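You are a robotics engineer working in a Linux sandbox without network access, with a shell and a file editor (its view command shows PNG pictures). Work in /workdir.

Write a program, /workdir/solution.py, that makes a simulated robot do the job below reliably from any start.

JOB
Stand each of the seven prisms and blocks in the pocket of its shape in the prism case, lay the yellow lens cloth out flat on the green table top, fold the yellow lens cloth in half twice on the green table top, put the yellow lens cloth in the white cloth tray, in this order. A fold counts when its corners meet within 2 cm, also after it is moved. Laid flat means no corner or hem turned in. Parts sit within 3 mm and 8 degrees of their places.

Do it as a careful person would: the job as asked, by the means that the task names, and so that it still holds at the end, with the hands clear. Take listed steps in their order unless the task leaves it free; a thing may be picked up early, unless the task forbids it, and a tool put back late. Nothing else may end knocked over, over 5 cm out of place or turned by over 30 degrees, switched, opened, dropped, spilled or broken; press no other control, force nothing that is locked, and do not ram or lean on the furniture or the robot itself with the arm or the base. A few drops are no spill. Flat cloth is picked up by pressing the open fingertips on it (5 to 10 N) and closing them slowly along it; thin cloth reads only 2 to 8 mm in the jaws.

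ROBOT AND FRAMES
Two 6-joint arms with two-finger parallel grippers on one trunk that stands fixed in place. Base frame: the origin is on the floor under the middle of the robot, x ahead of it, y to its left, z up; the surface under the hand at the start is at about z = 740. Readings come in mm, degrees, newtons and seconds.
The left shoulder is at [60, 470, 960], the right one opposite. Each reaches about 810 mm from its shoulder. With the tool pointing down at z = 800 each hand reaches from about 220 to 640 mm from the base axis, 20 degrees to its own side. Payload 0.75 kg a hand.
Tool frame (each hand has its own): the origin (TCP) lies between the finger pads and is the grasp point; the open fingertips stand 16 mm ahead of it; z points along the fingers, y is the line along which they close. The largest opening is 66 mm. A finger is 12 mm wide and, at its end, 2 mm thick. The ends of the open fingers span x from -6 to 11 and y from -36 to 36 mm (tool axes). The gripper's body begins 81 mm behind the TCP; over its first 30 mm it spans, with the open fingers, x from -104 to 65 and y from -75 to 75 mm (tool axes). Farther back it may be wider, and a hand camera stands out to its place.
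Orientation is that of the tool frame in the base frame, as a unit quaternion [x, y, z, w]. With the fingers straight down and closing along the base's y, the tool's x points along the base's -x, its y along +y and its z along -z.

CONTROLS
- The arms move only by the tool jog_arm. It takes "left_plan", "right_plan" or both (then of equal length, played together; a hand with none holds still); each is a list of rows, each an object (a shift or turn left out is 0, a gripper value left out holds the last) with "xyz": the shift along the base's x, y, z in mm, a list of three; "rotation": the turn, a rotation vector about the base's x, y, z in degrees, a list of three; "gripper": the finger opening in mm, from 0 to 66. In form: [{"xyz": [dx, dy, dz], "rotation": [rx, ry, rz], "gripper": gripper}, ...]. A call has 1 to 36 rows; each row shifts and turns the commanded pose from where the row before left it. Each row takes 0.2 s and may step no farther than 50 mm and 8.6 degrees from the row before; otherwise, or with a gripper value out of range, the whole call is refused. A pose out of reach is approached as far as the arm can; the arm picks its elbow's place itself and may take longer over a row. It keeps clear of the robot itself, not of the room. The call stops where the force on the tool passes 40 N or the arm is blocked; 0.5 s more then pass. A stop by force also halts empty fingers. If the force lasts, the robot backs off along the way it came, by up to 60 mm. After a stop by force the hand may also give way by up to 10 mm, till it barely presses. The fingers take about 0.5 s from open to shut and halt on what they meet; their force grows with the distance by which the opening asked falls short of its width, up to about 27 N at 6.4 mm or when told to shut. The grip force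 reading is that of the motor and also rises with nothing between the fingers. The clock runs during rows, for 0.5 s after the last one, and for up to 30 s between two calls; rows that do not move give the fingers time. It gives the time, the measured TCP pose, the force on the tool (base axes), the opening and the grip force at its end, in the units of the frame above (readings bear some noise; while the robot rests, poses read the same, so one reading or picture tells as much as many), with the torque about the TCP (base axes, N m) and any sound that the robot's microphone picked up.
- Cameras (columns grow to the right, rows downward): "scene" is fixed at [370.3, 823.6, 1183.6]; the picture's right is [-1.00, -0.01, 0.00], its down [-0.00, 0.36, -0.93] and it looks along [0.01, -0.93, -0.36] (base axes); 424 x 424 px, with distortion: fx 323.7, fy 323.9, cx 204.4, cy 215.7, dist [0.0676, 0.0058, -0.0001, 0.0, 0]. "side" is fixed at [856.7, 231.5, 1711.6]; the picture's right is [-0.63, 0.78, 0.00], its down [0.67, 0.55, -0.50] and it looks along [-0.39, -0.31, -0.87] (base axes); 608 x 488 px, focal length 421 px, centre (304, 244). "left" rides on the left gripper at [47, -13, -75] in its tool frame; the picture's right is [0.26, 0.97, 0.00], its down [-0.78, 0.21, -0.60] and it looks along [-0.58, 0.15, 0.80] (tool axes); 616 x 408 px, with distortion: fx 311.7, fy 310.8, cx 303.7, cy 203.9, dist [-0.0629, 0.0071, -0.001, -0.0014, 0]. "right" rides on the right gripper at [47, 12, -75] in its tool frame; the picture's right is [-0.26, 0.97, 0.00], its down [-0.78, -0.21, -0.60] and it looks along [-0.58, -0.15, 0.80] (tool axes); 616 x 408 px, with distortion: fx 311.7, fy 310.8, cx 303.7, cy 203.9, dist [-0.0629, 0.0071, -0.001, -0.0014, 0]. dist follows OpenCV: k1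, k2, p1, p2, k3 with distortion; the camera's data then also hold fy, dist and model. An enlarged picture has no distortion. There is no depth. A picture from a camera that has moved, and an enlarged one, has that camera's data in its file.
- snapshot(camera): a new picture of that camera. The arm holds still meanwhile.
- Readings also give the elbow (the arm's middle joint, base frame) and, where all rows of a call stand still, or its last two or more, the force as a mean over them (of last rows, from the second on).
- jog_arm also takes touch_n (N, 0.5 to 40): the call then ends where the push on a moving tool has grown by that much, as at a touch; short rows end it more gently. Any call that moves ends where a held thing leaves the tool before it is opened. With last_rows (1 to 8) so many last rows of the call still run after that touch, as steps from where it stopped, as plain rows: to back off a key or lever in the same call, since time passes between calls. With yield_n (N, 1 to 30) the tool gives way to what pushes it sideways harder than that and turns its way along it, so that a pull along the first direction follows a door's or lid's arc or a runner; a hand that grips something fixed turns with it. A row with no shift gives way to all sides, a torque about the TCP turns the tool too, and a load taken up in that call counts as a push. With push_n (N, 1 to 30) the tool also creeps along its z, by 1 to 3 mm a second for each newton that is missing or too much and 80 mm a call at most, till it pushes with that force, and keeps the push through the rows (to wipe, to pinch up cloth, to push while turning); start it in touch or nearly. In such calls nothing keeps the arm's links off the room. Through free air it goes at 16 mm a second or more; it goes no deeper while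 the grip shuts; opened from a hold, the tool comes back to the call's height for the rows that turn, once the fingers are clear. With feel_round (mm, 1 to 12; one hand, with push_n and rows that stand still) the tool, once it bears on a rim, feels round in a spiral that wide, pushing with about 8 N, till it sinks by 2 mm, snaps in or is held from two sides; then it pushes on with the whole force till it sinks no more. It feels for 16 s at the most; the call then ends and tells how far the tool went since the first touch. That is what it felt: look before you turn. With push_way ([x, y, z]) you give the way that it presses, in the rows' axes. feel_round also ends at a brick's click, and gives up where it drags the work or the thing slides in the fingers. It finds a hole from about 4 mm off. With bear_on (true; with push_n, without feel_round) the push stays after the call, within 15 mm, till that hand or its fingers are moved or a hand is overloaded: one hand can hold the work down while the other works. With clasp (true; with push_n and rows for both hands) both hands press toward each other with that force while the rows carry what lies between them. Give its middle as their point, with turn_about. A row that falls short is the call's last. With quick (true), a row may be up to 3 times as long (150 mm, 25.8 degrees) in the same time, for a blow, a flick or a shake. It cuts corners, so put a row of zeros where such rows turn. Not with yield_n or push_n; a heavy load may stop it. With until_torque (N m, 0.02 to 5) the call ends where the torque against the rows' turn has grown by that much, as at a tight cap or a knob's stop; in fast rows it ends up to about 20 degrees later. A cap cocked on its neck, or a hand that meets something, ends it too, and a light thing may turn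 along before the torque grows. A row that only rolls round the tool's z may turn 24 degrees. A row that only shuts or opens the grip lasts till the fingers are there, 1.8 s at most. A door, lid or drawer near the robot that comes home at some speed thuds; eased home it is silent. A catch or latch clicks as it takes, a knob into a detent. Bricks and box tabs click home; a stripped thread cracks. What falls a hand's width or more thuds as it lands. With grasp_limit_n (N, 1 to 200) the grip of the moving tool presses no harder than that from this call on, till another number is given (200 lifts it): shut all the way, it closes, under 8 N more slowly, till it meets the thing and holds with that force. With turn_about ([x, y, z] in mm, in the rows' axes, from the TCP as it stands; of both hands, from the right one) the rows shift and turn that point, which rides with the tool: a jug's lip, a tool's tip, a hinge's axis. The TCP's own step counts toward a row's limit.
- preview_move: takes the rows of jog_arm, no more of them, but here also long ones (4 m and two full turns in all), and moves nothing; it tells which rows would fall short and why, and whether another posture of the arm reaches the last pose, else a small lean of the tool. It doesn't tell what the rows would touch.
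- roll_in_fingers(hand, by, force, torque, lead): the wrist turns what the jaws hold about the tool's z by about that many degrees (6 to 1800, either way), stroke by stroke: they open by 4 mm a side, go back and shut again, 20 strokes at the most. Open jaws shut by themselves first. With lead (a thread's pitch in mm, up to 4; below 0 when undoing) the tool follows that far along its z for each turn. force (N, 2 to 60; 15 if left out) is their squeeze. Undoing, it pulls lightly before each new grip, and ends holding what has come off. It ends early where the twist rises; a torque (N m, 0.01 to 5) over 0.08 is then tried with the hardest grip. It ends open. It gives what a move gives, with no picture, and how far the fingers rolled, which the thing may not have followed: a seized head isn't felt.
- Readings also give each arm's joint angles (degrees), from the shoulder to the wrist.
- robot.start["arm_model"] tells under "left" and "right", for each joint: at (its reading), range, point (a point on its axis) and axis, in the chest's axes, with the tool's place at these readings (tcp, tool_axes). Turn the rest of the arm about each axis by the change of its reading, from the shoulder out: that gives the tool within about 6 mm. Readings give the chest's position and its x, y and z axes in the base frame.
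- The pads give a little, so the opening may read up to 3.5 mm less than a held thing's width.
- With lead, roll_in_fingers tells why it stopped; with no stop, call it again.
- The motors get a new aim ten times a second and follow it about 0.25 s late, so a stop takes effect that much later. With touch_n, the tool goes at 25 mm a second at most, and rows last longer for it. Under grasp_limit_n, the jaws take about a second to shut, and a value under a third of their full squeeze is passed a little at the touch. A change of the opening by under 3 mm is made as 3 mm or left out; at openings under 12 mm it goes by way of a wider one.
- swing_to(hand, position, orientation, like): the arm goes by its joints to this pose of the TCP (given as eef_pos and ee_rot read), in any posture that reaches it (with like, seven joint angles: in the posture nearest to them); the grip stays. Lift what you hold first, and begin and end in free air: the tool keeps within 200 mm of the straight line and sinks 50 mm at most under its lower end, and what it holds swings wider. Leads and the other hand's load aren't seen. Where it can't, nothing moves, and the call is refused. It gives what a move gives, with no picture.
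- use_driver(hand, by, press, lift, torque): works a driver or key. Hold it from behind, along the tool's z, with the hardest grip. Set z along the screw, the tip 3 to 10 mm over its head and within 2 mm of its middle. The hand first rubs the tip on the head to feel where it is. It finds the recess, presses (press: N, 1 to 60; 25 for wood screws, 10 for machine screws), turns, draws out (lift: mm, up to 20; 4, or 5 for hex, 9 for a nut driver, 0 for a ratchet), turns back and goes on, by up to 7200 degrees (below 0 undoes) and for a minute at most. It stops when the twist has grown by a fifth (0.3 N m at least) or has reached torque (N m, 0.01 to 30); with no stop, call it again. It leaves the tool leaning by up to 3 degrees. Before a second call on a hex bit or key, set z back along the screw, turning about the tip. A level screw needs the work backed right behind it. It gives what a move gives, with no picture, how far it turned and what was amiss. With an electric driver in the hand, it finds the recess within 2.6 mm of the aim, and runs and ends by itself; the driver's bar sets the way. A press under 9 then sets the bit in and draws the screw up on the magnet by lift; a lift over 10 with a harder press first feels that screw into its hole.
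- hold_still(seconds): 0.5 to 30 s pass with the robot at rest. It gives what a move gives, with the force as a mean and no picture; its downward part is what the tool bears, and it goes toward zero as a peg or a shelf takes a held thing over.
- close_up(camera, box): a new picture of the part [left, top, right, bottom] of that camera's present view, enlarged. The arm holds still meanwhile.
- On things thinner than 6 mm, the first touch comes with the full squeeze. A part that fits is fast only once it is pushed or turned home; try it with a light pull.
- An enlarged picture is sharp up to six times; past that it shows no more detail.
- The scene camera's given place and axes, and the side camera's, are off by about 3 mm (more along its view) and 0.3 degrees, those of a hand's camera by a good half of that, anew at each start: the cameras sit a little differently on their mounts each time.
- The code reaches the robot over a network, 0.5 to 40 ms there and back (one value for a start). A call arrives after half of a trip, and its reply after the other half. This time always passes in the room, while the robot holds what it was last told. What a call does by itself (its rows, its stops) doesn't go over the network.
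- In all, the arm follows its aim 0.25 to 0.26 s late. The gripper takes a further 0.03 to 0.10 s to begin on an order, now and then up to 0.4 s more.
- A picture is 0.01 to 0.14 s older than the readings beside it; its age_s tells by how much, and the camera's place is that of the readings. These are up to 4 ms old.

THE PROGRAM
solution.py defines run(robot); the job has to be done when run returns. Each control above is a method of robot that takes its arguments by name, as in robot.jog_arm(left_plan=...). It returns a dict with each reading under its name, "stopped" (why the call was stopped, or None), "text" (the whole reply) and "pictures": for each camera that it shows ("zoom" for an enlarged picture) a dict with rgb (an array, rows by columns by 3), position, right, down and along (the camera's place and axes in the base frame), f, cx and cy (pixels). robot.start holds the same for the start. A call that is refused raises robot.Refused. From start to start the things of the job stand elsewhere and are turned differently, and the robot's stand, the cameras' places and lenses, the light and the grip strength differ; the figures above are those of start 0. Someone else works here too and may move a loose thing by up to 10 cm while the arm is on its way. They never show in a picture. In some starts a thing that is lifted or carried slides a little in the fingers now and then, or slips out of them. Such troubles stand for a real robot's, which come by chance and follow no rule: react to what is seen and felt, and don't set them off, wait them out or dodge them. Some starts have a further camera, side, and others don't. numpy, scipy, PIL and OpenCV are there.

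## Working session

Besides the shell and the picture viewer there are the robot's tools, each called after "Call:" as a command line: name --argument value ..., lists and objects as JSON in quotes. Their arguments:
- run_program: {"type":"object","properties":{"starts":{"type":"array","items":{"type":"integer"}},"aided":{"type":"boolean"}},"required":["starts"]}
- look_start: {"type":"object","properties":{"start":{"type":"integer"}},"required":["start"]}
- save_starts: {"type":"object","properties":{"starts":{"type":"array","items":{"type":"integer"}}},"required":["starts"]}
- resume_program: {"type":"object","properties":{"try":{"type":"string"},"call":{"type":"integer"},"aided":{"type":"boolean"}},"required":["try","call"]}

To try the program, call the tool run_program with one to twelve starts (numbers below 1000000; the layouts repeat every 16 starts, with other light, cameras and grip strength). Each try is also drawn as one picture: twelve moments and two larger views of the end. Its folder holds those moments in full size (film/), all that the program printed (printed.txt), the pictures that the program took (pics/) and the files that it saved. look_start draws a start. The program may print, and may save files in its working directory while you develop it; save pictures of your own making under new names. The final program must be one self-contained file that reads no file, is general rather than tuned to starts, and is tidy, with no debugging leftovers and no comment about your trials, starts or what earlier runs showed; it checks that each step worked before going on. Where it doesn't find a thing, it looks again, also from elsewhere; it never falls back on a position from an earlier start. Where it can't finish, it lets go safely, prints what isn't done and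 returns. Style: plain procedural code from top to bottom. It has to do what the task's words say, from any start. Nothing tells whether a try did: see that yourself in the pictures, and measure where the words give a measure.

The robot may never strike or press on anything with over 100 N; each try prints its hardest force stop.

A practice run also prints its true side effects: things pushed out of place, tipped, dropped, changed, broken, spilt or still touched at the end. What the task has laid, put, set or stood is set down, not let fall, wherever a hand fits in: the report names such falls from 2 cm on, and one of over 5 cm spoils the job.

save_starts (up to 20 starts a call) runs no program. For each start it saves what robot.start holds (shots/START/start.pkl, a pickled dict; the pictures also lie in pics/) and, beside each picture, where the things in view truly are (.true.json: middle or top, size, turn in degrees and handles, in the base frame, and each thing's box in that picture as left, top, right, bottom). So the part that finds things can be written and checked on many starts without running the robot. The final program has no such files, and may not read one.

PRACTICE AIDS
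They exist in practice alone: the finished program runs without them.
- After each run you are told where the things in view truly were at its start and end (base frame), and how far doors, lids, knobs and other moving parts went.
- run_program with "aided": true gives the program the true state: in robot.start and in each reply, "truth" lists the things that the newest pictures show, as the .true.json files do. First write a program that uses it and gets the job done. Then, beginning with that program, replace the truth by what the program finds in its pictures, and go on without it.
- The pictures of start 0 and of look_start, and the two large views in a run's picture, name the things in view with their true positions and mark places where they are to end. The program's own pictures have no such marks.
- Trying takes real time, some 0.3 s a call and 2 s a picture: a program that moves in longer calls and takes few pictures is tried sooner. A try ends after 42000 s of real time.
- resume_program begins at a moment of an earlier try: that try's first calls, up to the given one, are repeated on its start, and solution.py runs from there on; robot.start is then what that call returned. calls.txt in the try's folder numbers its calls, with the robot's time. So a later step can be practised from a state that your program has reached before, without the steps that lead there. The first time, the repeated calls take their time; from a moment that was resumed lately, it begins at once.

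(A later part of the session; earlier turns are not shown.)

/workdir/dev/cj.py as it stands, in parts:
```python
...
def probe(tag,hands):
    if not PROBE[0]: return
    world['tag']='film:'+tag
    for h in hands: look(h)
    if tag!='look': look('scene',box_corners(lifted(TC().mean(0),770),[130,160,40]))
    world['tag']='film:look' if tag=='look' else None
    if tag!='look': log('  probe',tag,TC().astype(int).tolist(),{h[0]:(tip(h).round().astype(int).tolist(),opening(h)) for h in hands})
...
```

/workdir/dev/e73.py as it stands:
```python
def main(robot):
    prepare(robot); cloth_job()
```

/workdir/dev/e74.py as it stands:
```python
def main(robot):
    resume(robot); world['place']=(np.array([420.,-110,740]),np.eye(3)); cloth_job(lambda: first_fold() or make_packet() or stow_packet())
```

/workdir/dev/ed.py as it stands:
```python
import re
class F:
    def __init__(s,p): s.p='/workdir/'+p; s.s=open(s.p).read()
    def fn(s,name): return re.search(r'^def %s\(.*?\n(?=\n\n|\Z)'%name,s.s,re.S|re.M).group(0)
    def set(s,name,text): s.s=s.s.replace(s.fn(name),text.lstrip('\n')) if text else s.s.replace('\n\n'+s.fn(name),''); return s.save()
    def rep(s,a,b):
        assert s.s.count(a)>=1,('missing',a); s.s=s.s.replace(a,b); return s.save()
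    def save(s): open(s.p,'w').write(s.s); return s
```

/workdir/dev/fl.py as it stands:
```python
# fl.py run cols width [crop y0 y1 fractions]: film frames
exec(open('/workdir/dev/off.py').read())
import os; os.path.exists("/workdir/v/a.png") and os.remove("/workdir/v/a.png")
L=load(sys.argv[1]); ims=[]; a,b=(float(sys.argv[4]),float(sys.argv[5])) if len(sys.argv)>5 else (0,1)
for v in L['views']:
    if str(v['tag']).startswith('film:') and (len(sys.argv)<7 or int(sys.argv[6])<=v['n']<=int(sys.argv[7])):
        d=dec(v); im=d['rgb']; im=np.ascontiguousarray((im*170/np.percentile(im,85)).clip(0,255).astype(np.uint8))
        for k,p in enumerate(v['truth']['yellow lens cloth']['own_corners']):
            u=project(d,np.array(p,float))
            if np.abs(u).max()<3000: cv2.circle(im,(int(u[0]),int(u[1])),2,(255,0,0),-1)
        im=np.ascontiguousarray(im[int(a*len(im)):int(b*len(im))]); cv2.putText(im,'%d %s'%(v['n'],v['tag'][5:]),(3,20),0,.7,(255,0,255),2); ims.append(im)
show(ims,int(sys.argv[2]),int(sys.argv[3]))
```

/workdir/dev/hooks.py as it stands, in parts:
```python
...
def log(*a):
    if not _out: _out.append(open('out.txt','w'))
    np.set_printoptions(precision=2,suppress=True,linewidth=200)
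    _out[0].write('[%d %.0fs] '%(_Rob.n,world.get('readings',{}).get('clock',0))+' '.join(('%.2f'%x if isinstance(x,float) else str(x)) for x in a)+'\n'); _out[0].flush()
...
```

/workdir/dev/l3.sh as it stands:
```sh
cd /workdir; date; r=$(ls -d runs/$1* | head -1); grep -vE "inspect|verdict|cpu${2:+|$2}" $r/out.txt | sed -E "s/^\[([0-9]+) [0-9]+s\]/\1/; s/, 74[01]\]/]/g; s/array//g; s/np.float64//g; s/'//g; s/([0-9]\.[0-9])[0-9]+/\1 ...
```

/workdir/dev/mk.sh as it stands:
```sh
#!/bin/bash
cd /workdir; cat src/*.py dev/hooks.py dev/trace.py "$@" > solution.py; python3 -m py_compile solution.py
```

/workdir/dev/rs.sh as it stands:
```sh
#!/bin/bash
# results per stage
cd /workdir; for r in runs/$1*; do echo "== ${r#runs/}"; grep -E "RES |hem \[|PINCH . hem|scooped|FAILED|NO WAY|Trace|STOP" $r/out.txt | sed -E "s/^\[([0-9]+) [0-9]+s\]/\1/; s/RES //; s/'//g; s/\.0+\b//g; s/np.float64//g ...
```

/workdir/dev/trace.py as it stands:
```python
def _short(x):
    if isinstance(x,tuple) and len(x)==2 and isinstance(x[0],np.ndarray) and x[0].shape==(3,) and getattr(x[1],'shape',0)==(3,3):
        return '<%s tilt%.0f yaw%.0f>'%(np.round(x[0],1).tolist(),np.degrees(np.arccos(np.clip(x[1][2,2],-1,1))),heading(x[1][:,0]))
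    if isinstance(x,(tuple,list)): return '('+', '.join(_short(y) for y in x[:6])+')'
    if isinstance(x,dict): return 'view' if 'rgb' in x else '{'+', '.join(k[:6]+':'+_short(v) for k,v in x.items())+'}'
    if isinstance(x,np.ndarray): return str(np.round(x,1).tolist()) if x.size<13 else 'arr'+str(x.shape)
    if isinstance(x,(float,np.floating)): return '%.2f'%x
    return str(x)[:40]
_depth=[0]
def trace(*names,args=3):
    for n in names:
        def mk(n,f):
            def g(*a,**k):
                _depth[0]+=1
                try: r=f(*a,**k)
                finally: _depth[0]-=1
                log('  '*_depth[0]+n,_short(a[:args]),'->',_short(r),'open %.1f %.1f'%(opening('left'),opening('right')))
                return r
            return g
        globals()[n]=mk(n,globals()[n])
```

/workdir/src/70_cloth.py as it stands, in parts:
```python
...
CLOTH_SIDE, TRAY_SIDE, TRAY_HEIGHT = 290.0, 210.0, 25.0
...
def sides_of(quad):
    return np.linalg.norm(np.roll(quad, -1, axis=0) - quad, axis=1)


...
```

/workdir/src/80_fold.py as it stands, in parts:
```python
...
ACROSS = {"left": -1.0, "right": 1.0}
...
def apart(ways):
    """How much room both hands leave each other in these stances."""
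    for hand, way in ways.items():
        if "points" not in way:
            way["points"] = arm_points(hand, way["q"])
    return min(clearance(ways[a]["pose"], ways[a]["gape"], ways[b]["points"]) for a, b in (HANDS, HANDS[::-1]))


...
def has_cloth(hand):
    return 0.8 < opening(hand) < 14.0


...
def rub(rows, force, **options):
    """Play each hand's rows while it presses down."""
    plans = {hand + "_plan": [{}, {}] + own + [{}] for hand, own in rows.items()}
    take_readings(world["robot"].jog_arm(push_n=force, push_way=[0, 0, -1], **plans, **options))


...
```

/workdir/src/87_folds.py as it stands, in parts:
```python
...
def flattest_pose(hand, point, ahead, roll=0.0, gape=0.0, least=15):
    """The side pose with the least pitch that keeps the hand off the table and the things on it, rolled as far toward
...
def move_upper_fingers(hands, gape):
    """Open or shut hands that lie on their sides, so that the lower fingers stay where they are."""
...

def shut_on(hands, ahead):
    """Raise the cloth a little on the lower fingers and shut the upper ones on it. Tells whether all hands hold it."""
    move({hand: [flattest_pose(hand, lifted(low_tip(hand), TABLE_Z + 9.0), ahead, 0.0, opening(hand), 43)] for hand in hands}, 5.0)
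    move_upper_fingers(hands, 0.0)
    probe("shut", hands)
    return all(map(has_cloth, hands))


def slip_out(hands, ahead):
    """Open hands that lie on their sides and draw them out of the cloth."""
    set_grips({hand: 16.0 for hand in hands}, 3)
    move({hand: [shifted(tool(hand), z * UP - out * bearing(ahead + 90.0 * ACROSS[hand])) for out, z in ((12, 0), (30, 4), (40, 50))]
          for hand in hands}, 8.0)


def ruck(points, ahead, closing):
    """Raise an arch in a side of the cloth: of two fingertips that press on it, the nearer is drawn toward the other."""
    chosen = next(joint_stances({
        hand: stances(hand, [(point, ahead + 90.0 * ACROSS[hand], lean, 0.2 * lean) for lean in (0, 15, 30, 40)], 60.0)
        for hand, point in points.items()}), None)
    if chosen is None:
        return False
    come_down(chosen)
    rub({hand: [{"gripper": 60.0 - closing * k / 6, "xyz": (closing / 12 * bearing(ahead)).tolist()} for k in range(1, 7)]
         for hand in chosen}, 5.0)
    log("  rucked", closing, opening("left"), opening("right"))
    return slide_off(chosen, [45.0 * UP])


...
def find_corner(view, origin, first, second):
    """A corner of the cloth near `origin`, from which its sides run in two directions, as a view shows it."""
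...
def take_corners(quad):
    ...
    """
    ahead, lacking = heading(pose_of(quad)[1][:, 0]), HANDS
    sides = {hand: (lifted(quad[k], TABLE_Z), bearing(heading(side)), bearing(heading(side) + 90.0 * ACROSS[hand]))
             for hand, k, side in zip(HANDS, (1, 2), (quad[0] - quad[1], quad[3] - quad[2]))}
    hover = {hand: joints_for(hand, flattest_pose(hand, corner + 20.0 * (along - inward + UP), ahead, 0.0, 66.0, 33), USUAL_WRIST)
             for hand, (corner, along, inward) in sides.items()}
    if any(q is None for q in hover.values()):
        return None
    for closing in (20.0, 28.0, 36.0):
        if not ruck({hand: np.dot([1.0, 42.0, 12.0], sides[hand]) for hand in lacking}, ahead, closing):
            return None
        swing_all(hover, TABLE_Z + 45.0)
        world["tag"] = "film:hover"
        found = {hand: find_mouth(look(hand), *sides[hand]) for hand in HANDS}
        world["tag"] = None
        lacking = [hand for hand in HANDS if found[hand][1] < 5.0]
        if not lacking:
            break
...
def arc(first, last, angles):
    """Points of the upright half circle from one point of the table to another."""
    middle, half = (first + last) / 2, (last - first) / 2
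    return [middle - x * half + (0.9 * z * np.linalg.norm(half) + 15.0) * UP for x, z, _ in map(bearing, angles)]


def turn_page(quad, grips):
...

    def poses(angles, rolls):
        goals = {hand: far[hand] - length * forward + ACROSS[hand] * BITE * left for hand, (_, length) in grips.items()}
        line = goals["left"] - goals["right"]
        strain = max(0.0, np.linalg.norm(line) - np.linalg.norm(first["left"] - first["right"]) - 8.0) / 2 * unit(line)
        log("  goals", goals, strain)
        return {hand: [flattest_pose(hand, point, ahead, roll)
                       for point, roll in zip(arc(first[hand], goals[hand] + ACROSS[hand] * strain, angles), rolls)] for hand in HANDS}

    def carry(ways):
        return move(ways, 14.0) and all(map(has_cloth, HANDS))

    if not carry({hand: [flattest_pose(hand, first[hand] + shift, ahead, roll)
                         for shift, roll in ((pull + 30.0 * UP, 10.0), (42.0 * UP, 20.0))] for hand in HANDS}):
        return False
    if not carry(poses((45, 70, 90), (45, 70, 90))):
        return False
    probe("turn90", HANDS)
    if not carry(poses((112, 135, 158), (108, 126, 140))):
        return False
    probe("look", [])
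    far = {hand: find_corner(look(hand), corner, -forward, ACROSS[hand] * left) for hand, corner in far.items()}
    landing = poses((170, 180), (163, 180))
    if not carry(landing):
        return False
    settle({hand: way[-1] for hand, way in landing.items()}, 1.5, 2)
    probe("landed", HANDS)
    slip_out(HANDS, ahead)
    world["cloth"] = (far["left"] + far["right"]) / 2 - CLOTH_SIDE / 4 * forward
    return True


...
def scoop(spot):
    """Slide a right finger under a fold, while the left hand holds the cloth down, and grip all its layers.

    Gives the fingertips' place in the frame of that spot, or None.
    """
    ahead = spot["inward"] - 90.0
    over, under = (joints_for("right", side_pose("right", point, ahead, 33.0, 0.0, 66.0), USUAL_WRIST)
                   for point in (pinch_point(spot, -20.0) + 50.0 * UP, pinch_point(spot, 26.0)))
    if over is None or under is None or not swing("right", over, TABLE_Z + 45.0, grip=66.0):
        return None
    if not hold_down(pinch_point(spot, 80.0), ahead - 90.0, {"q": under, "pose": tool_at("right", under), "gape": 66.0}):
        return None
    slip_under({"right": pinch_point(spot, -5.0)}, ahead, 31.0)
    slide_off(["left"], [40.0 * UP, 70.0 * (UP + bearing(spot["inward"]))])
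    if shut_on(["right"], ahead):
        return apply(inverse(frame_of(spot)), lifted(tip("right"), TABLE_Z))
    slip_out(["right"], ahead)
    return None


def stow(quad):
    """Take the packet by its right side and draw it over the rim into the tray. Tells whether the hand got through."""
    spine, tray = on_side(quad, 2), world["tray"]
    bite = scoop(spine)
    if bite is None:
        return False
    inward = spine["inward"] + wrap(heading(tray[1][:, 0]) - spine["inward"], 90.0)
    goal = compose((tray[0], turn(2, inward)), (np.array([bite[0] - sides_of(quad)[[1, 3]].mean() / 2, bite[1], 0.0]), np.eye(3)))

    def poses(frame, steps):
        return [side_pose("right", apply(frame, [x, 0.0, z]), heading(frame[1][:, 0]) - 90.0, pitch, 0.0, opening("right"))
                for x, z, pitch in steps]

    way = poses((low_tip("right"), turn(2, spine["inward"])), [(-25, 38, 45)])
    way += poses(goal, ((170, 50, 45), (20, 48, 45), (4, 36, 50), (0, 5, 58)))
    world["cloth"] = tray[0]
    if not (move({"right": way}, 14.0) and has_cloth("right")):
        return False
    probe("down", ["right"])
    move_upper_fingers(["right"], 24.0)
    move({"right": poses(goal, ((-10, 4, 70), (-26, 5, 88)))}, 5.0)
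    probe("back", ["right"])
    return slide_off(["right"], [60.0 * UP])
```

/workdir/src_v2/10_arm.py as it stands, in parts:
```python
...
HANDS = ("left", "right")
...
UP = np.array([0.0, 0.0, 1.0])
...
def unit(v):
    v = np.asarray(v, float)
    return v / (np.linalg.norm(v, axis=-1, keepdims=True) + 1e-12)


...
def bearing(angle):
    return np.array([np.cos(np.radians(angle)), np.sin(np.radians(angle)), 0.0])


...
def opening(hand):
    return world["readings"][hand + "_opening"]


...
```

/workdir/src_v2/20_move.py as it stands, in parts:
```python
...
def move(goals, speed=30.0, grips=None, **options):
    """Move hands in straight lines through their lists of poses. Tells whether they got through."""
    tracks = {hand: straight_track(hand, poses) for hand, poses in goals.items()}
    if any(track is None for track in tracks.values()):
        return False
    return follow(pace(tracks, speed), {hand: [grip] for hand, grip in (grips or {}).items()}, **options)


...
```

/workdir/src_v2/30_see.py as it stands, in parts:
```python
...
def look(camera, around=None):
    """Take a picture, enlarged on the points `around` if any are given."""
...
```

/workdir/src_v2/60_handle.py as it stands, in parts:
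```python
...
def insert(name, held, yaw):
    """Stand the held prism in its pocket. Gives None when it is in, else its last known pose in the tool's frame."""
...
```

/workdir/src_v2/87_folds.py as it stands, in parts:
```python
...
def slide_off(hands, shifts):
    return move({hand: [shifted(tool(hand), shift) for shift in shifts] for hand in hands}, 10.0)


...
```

Call:
resume_program --try "089_start68" --call 468 --aided true

```text
start 68: the program ran to its end; ended at 733 s after 44 calls; force stops 0; side effects: optics tray was pushed out of place; picture: runs/090_start68/film.png
truly, at the start (base frame, mm): prism case middle [584.0, 200.0, 749.0], turned -50.0 degrees; triangular prism middle [313.0, 132.0, 761.0], turned -165.0 degrees; half round block middle [294.0, 276.0, 761.0], turned -88.0 degrees; right angle prism middle [357.0, 328.0, 761.0], turned -38.0 degrees; oblong block middle [303.0, 211.0, 761.0], turned -8.0 degrees; round rod lens middle [381.0, 122.0, 761.0], turned -80.0 degrees; splitter cube middle [359.0, 240.0, 761.0], turned -60.0 degrees; trapezoid prism middle [370.0, 178.0, 761.0], turned -92.0 degrees; yellow lens cloth middle [596.0, -466.0, 757.0], its own corners [[605.0, -364.0, 743.0], [602.0, -464.0, 741.0], [629.0, -601.0, 741.0], [539.0, -517.0, 753.0]], 22% lying open; green table top top [635.0, 150.0, 740.0], turned -90.0 degrees; white cloth tray inside top [385.0, -420.0, 743.0], turned -83.0 degrees; white cloth tray middle [385.0, -420.0, 752.0], turned -83.0 degrees; black pad middle [334.0, 207.0, 743.0], turned -80.0 degrees
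truly, at the end (base frame, mm): prism case middle [593.0, 196.0, 749.0], turned -50.0 degrees; triangular prism middle [562.0, 278.0, 762.0], turned -170.0 degrees; half round block middle [619.0, 224.0, 762.0], turned -50.0 degrees; right angle prism middle [675.0, 154.0, 762.0], turned -50.0 degrees; oblong block middle [505.0, 245.0, 762.0], turned 130.0 degrees; round rod lens middle [542.0, 204.0, 762.0], turned -51.0 degrees; splitter cube middle [578.0, 160.0, 762.0], turned 130.0 degrees; trapezoid prism middle [622.0, 108.0, 762.0], turned -51.0 degrees; yellow lens cloth middle [441.0, -106.0, 744.0], its own corners [[437.0, -230.0, 744.0], [457.0, 36.0, 750.0], [517.0, 29.0, 741.0], [501.0, -248.0, 752.0]], 45% lying open; green table top top [635.0, 150.0, 740.0], turned -90.0 degrees; white cloth tray inside top [391.0, -526.0, 743.0], turned -84.0 degrees; black pad middle [326.0, 206.0, 743.0], turned -82.0 degrees
the first fold
```

```bash
cd /workdir && dev/l3.sh 090 "MEASURES|CHECK" | cut -c1-200; python3 dev/fl.py 090_start68 5 360 0 1 479 507
```

```text
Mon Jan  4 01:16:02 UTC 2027
471 SEE area 0.8 [278. 274. 276. 271.] 10.2 ([[302,-259,742|284,18,743|570,45|579,-231,752]],0.9,754.0)
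471 RES brought max 405 []
476 rucked 20.0 39.5 39.8
479 mouth left corner 14 crown 54 foot 1 height 12.2 length 43
480 mouth right corner -2 crown 35 foot -2 height 8.5 length 39
488 probe in [[301,-255,749|300,23,744|567,46|575,-236,752]] {l: ([347,-9,772],65.5),r: ([329,-221,769],65.3)}
493 probe shut [[305,-251,773|308,23,764|567,46|575,-236,752]] {l: ([349,-2,767],1.8),r: ([343,-232,763],1.8)}
493 bites {left: (([342.5, 6.5,740. ]),(41.3)),right: (([ 330.7,-236.3, 740. ]),(36.6))} 1.8 1.8
494 goals {left: ([461.2, 20.0,740. ]),right: ([ 481.7,-221.5, 740. ])} [-0. 0. 0.]
498 probe turn90 [[358,-249,857|341,25,847|515,30|503,-250,752]] {l: ([369,11,834],1.8),r: ([371,-233,845],1.8)}
498 goals {left: ([461.2, 20.0,740. ]),right: ([ 481.7,-221.5, 740. ])} [-0. 0. 0.]
500 corner left [-9. 12.] 9 [510.4 34.6 740. ]
501 corner right [16. 14.] 79 [ 503.0 -227.6 740. ]
501 goals {left: ([471.3 , 8.9,740. ]),right: ([ 464.5,-209.1, 740. ])} [0. 0. 0.]
507 probe landed [[474,-214,779|476,12,786|517,29|501,-248,752]] {l: ([472,7,758],1.8),r: ([463,-208,756],1.8)}
509 turn_page () -> True open 15.6 16.1
512 SEE area 0.4 [132. 304. 109. 280.] 15.5 ([[437,-230,744|457,36,750|517,29|501,-248,752]],0.4,771.0)
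512 RES fold1 max 287 [2/1: +60 -7 -9,3/0: +64 -18 +8]
512 FAILED the first fold
512 RES end max 287 [2/1: +60 -7 -9,3/0: +64 -18 +8]
```

View /workdir/v/a.png

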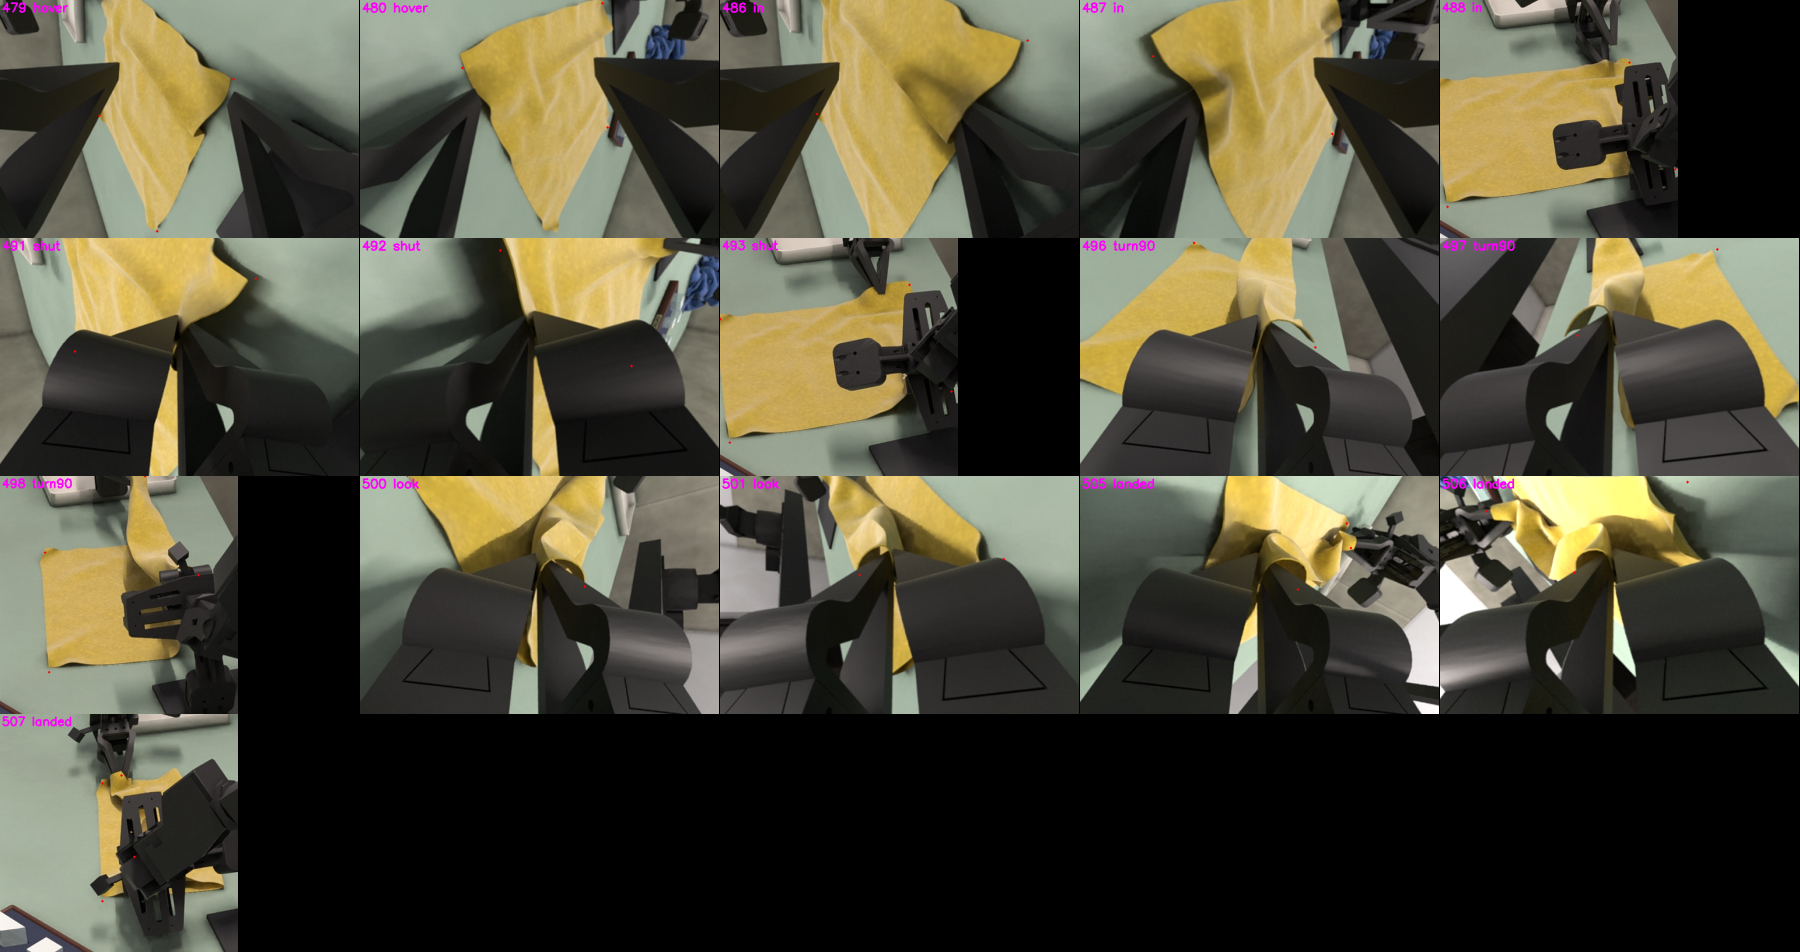

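```bash
cd /workdir && python3 - <<'E'
import sys; sys.path.insert(0,'dev')
from ed import F
f=F('src/87_folds.py')
f.rep("for lean in (0, 15, 30, 40)], 60.0)\n        for hand, point in points","for lean in (0, 15, 30, 40)], 50.0)\n        for hand, point in points").rep('{"gripper": 60.0 - closing','{"gripper": 50.0 - closing')
f.rep("(20.0, 28.0, 36.0)","(17.0, 24.0, 31.0)").rep("[1.0, 42.0, 12.0]","[1.0, 35.0, 12.0]")
f.rep('''    def poses(angles, rolls):''','''    def poses(angles, rolls, least=15):''')
f.rep('''        strain = max(0.0, np.linalg.norm(line) - np.linalg.norm(first["left"] - first["right"]) - 8.0) / 2 * unit(line)
''','''        excess = np.linalg.norm(line) - np.linalg.norm(first["left"] - first["right"])
        strain = (excess - np.clip(excess, -8.0, 8.0)) / 2 * unit(line)
''').rep('''flattest_pose(hand, point, ahead, roll)
''','''flattest_pose(hand, point, ahead, roll, 0.0, least)
''')
f.rep('''    if not carry(poses((112, 135, 158), (108, 126, 140))):
''','''    if not (carry(poses((112, 135), (108, 126))) and carry(poses([157], [138], 37))):
''').rep('''    landing = poses((170, 180), (163, 180))
    if not carry(landing):
''','''    carry(poses((135, 120), (170, 205)))
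    probe("flipped", HANDS)
    landing = poses((145, 165, 180), (195, 185, 180))
    if not carry(landing):
''').rep("np.linalg.norm(half) + 15.0) * UP","np.linalg.norm(half) + 13.0) * UP").rep("find_corner(look(hand), corner, -forward, ACROSS[hand] * left) for","find_corner(look(hand), corner + 2.0 * UP, -forward, ACROSS[hand] * left) - 2.0 * UP for")
E
dev/mk.sh dev/_blob.py dev/cj.py dev/e74.py
```

```text
(no output)
```

Call:
resume_program --try "089_start68" --call 468 --aided true

```text
start 68: the program ran to its end; ended at 812 s after 94 calls; force stops 0; side effects: optics tray was pushed out of place; picture: runs/091_start68/film.png
truly, at the start (base frame, mm): prism case middle [584.0, 200.0, 749.0], turned -50.0 degrees; triangular prism middle [313.0, 132.0, 761.0], turned -165.0 degrees; half round block middle [294.0, 276.0, 761.0], turned -88.0 degrees; right angle prism middle [357.0, 328.0, 761.0], turned -38.0 degrees; oblong block middle [303.0, 211.0, 761.0], turned -8.0 degrees; round rod lens middle [381.0, 122.0, 761.0], turned -80.0 degrees; splitter cube middle [359.0, 240.0, 761.0], turned -60.0 degrees; trapezoid prism middle [370.0, 178.0, 761.0], turned -92.0 degrees; yellow lens cloth middle [596.0, -466.0, 757.0], its own corners [[605.0, -364.0, 743.0], [602.0, -464.0, 741.0], [629.0, -601.0, 741.0], [539.0, -517.0, 753.0]], 22% lying open; green table top top [635.0, 150.0, 740.0], turned -90.0 degrees; white cloth tray inside top [385.0, -420.0, 743.0], turned -83.0 degrees; white cloth tray middle [385.0, -420.0, 752.0], turned -83.0 degrees; black pad middle [334.0, 207.0, 743.0], turned -80.0 degrees
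truly, at the end (base frame, mm): prism case middle [593.0, 196.0, 749.0], turned -50.0 degrees; triangular prism middle [562.0, 278.0, 762.0], turned -170.0 degrees; half round block middle [619.0, 224.0, 762.0], turned -50.0 degrees; right angle prism middle [675.0, 154.0, 762.0], turned -50.0 degrees; oblong block middle [505.0, 245.0, 762.0], turned 130.0 degrees; round rod lens middle [542.0, 204.0, 762.0], turned -51.0 degrees; splitter cube middle [578.0, 160.0, 762.0], turned 130.0 degrees; trapezoid prism middle [622.0, 108.0, 762.0], turned -51.0 degrees; yellow lens cloth middle [361.0, -99.0, 742.0], its own corners [[503.0, -46.0, 752.0], [225.0, -21.0, 754.0], [228.0, -23.0, 748.0], [503.0, -38.0, 746.0]], 50% lying open; green table top top [635.0, 150.0, 740.0], turned -90.0 degrees; white cloth tray inside top [391.0, -526.0, 743.0], turned -84.0 degrees; black pad middle [328.0, 208.0, 743.0], turned -82.0 degrees; white cloth tray middle [391.0, -526.0, 752.0], turned -84.0 degrees
the second fold
```

```bash
cd /workdir && dev/l3.sh 091 "MEASURES|CHECK|goals|probe in" | cut -c1-200; python3 dev/fl.py 091_start68 7 265 0 1 500 700
```

```text
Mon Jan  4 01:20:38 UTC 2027
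471 SEE area 0.8 [278. 274. 276. 271.] 10.2 ([[302,-259,742|284,18,743|570,45|579,-231,752]],0.9,754.0)
471 RES brought max 405 []
476 rucked 17.0 31.2 31.7
479 mouth left corner -0 crown 38 foot 1 height 6.1 length 40
480 mouth right corner 4 crown 41 foot -2 height 10.6 length 41
492 probe shut [[316,-234,771|293,15,772|568,49|580,-231,752]] {l: ([331,-1,765],1.6),r: ([340,-236,760],1.8)}
492 bites {left: (([325.9, 5.5 ,740. ]),(37.8)),right: (([ 336.3,-235.8, 740. ]),(38.7))} 1.6 1.8
497 probe turn90 [[366,-221,869|345,22,870|506,51|518,-230,752]] {l: ([362,13,839],1.3),r: ([373,-233,838],1.6)}
500 corner left [-5. -5.] 79 [504.8 51.2 742. ]
501 corner right [6. 6.2] 57 [ 513.7 -234.4 742. ]
505 probe flipped [[452,-233,799|444,49,814|506,51|519,-230,752]] {l: ([418,21,830],1.3),r: ([423,-222,829],1.6)}
511 probe landed [[510,-229,752|507,41,765|508,50|520,-230,751]] {l: ([471,23,757],1.3),r: ([471,-215,755],1.6)}
513 turn_page () -> True open 15.9 16.1
516 SEE area 0.4 [135. 292. 129. 280.] 11.5 ([[513,-231,751|508,46,754|508,50|523,-232,748]],0.5,759.0)
516 RES fold1 max 282 [2/1: +0 +4 -13,3/0: +10 -1 -3]
519 SEE area 0.4 [137. 289. 134. 286.] 10.7 ([[513,-231,751|508,46,754|508,50|523,-232,748]],0.5,759.0)
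525 slide () -> True open 49.7 49.9
528 SEE area 0.4 [283. 140. 293. 131.] 7.3 ([[570,-56,751|290,-33,751|285,-33|572,-47,747]],0.5,758.0)
528 RES brought max 287 [2/1: -5 +0 -10,3/0: +2 +9 -4]
533 rucked 17.0 32.8 32.5
536 mouth left corner 12 crown 36 foot 1 height 5.9 length 25
537 mouth right corner -4 crown 56 foot -2 height 0.8 length 61
542 rucked 24.0 65.5 26.5
545 mouth left corner 8 crown 32 foot -2 height 5.5 length 25
546 mouth right corner -6 crown 34 foot 1 height 7.5 length 43
559 probe shut [[568,-60,752|305,-35,780|305,-42,770|569,-52,746]] {l: ([318,-58,761],2.1),r: ([318,-145,764],8.1)}
559 bites {left: (([312.9,-53.7,740. ]),(22.7)),right: (([ 309.7,-152.1, 740. ]),(40.7))} 2.1 8.1
560 STOPPED jog_arm stopped in row 11 (right hand): the held thing left the tool; the commanded pose is now the measured one
560 turn_page () -> False open 2.1 1.8
560 RES fold2 max 268 [2/1: -1 -3 -11,3/0: +0 +8 -6]
560 FAILED the second fold
562 RES end max 279 [2/1: +3 -2 -6,3/0: +0 +8 -6]
```

View /workdir/v/a.png

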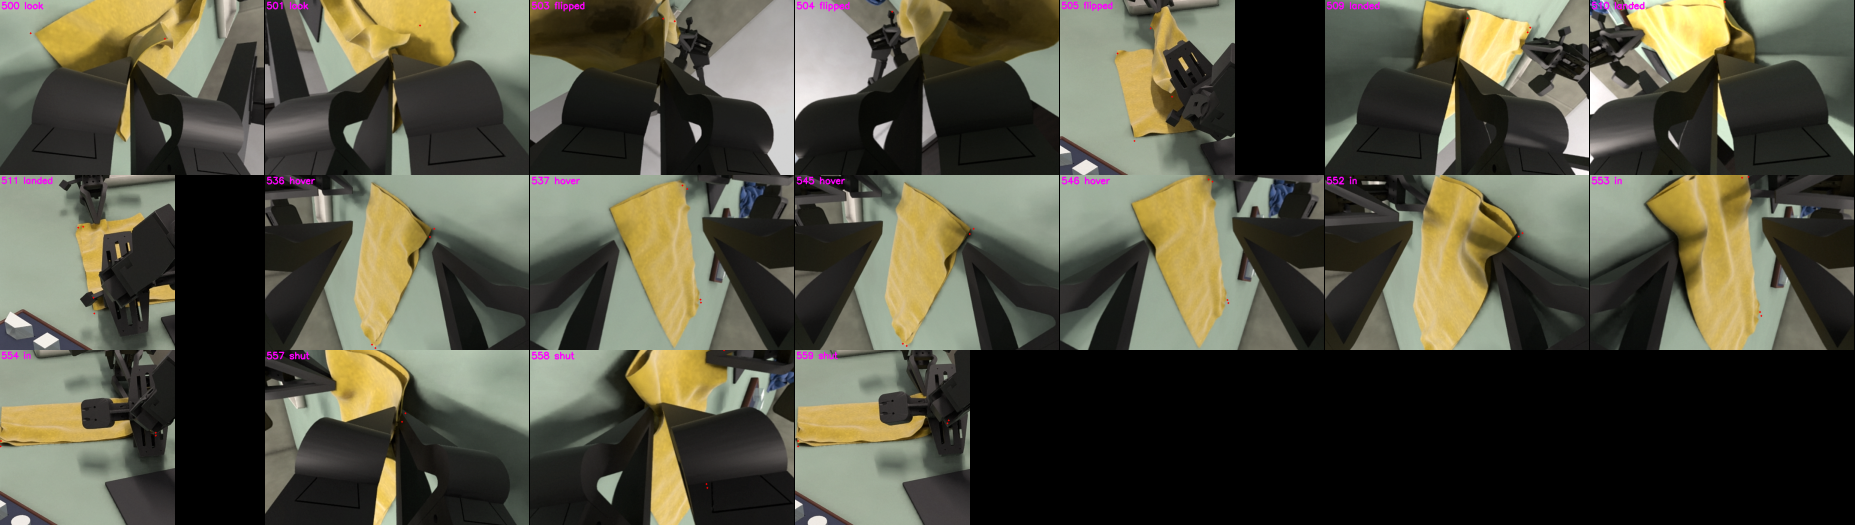

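```bash
cd /workdir && python3 - <<'E'
import sys; sys.path.insert(0,'dev')
from ed import F
f=F('src/87_folds.py')
f.rep('''    probe("shut", hands)
''','''    for shift in (3.0, -6.0):
        thick = [hand for hand in hands if opening(hand) > most]
        if thick:
            log("  reseat", opening("left"), opening("right"))
            move_upper_fingers(thick, 22.0)
            slide_off(thick, [shift * bearing(ahead) + 4.0 * UP])
            move_upper_fingers(thick, 0.0)
    probe("shut", hands)
''').rep('''def shut_on(hands, ahead):
    """Raise the cloth a little on the lower fingers and shut the upper ones on it. Tells whether all hands hold it."""''','''def shut_on(hands, ahead, most=4.0):
    """Raise the cloth a little on the lower fingers and shut the upper ones on it; anew where a wrinkle keeps them
    more than `most` apart. Tells whether all hands hold it."""''')
f.rep('''    def carry(ways):
        return move(ways, 14.0) and all(map(has_cloth, HANDS))

''','').rep('''def slip_out(''','''def carry(ways):
    """Lead hands that hold the cloth through poses, going on where a wrinkle gives in the jaws. Tells whether they
    got through with it."""
    for _ in range(3):
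        through = move(ways, 14.0)
        if through or not all(map(has_cloth, ways)):
            break
        ways = {hand: way[-1:] for hand, way in ways.items()}
    return through and all(map(has_cloth, ways))


def slip_out(''').rep('''    if not (move({"right": way}, 14.0) and has_cloth("right")):''','''    if not carry({"right": way}):''').rep('shut_on(["right"], ahead)','shut_on(["right"], ahead, 10.0)')
f.rep('''    rub({hand: [{"gripper": 50.0 - closing * k / 6, "xyz": (closing / 12 * bearing(ahead)).tolist()} for k in range(1, 7)]
         for hand in chosen}, 5.0)
    log("  rucked", closing,''','''    rub({hand: [{"gripper": 50.0 - draws[hand] * k / 6, "xyz": (draws[hand] / 12 * bearing(ahead)).tolist()} for k in range(1, 7)]
         for hand in chosen}, 5.0)
    log("  rucked", draws,''').rep("def ruck(points, ahead, closing)","def ruck(points, ahead, draws)")
f.rep('''    for closing in (17.0, 24.0, 31.0):
''','''    for draw in (18.0, 25.0, 31.0):
        draws = {"left": draw, "right": draw + 6.0 * (sides_of(quad)[1] < 0.7 * CLOTH_SIDE)}
''').rep("for hand in lacking}, ahead, closing)","for hand in lacking}, ahead, draws)")
E
grep -n "def carry" src/*.py; sed -i 's/RES |hem \\\[|PINCH . hem|scooped|FAILED/RES |mouth|reseat|bites|scoop|FAILED/' dev/rs.sh; cat src/*.py | grep -E "^(def |[A-Z_]+ =)" | sed -E 's/def ([a-z_]+).*/\1/; s/ =.*//' | sort | uniq -d
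```

```text
src/60_handle.py:288:def carry(name, held, goal):
src/87_folds.py:79:def carry(ways):
arc
carry
```

```bash
cd /workdir && sed -i 's/\bcarry(/convey(/g; s/\barc(/half_circle(/g' src/87_folds.py && grep -n "\barc(" src/*.py | cut -c1-140; cat > dev/dup.sh <<'E'
cd /workdir; cat src/*.py | grep -E "^(def |[A-Z_]+ =)" | sed -E 's/def ([a-z_0-9]+).*/\1/; s/ =.*//' | sort | uniq -d
E
chmod +x dev/dup.sh; echo 'dev/dup.sh' >> dev/mk.sh; dev/mk.sh dev/cj.py dev/e73.py
```

```text
src/40_case.py:5:def arc(radius, first, last, count):
src/40_case.py:11:    "triangular prism": arc(23.09, 210, 450, 3),
src/40_case.py:12:    "half round block": arc(27, 0, 180, 13) - [0, 13.5],
src/40_case.py:15:    "round rod lens": arc(13, 0, 345, 24),
```

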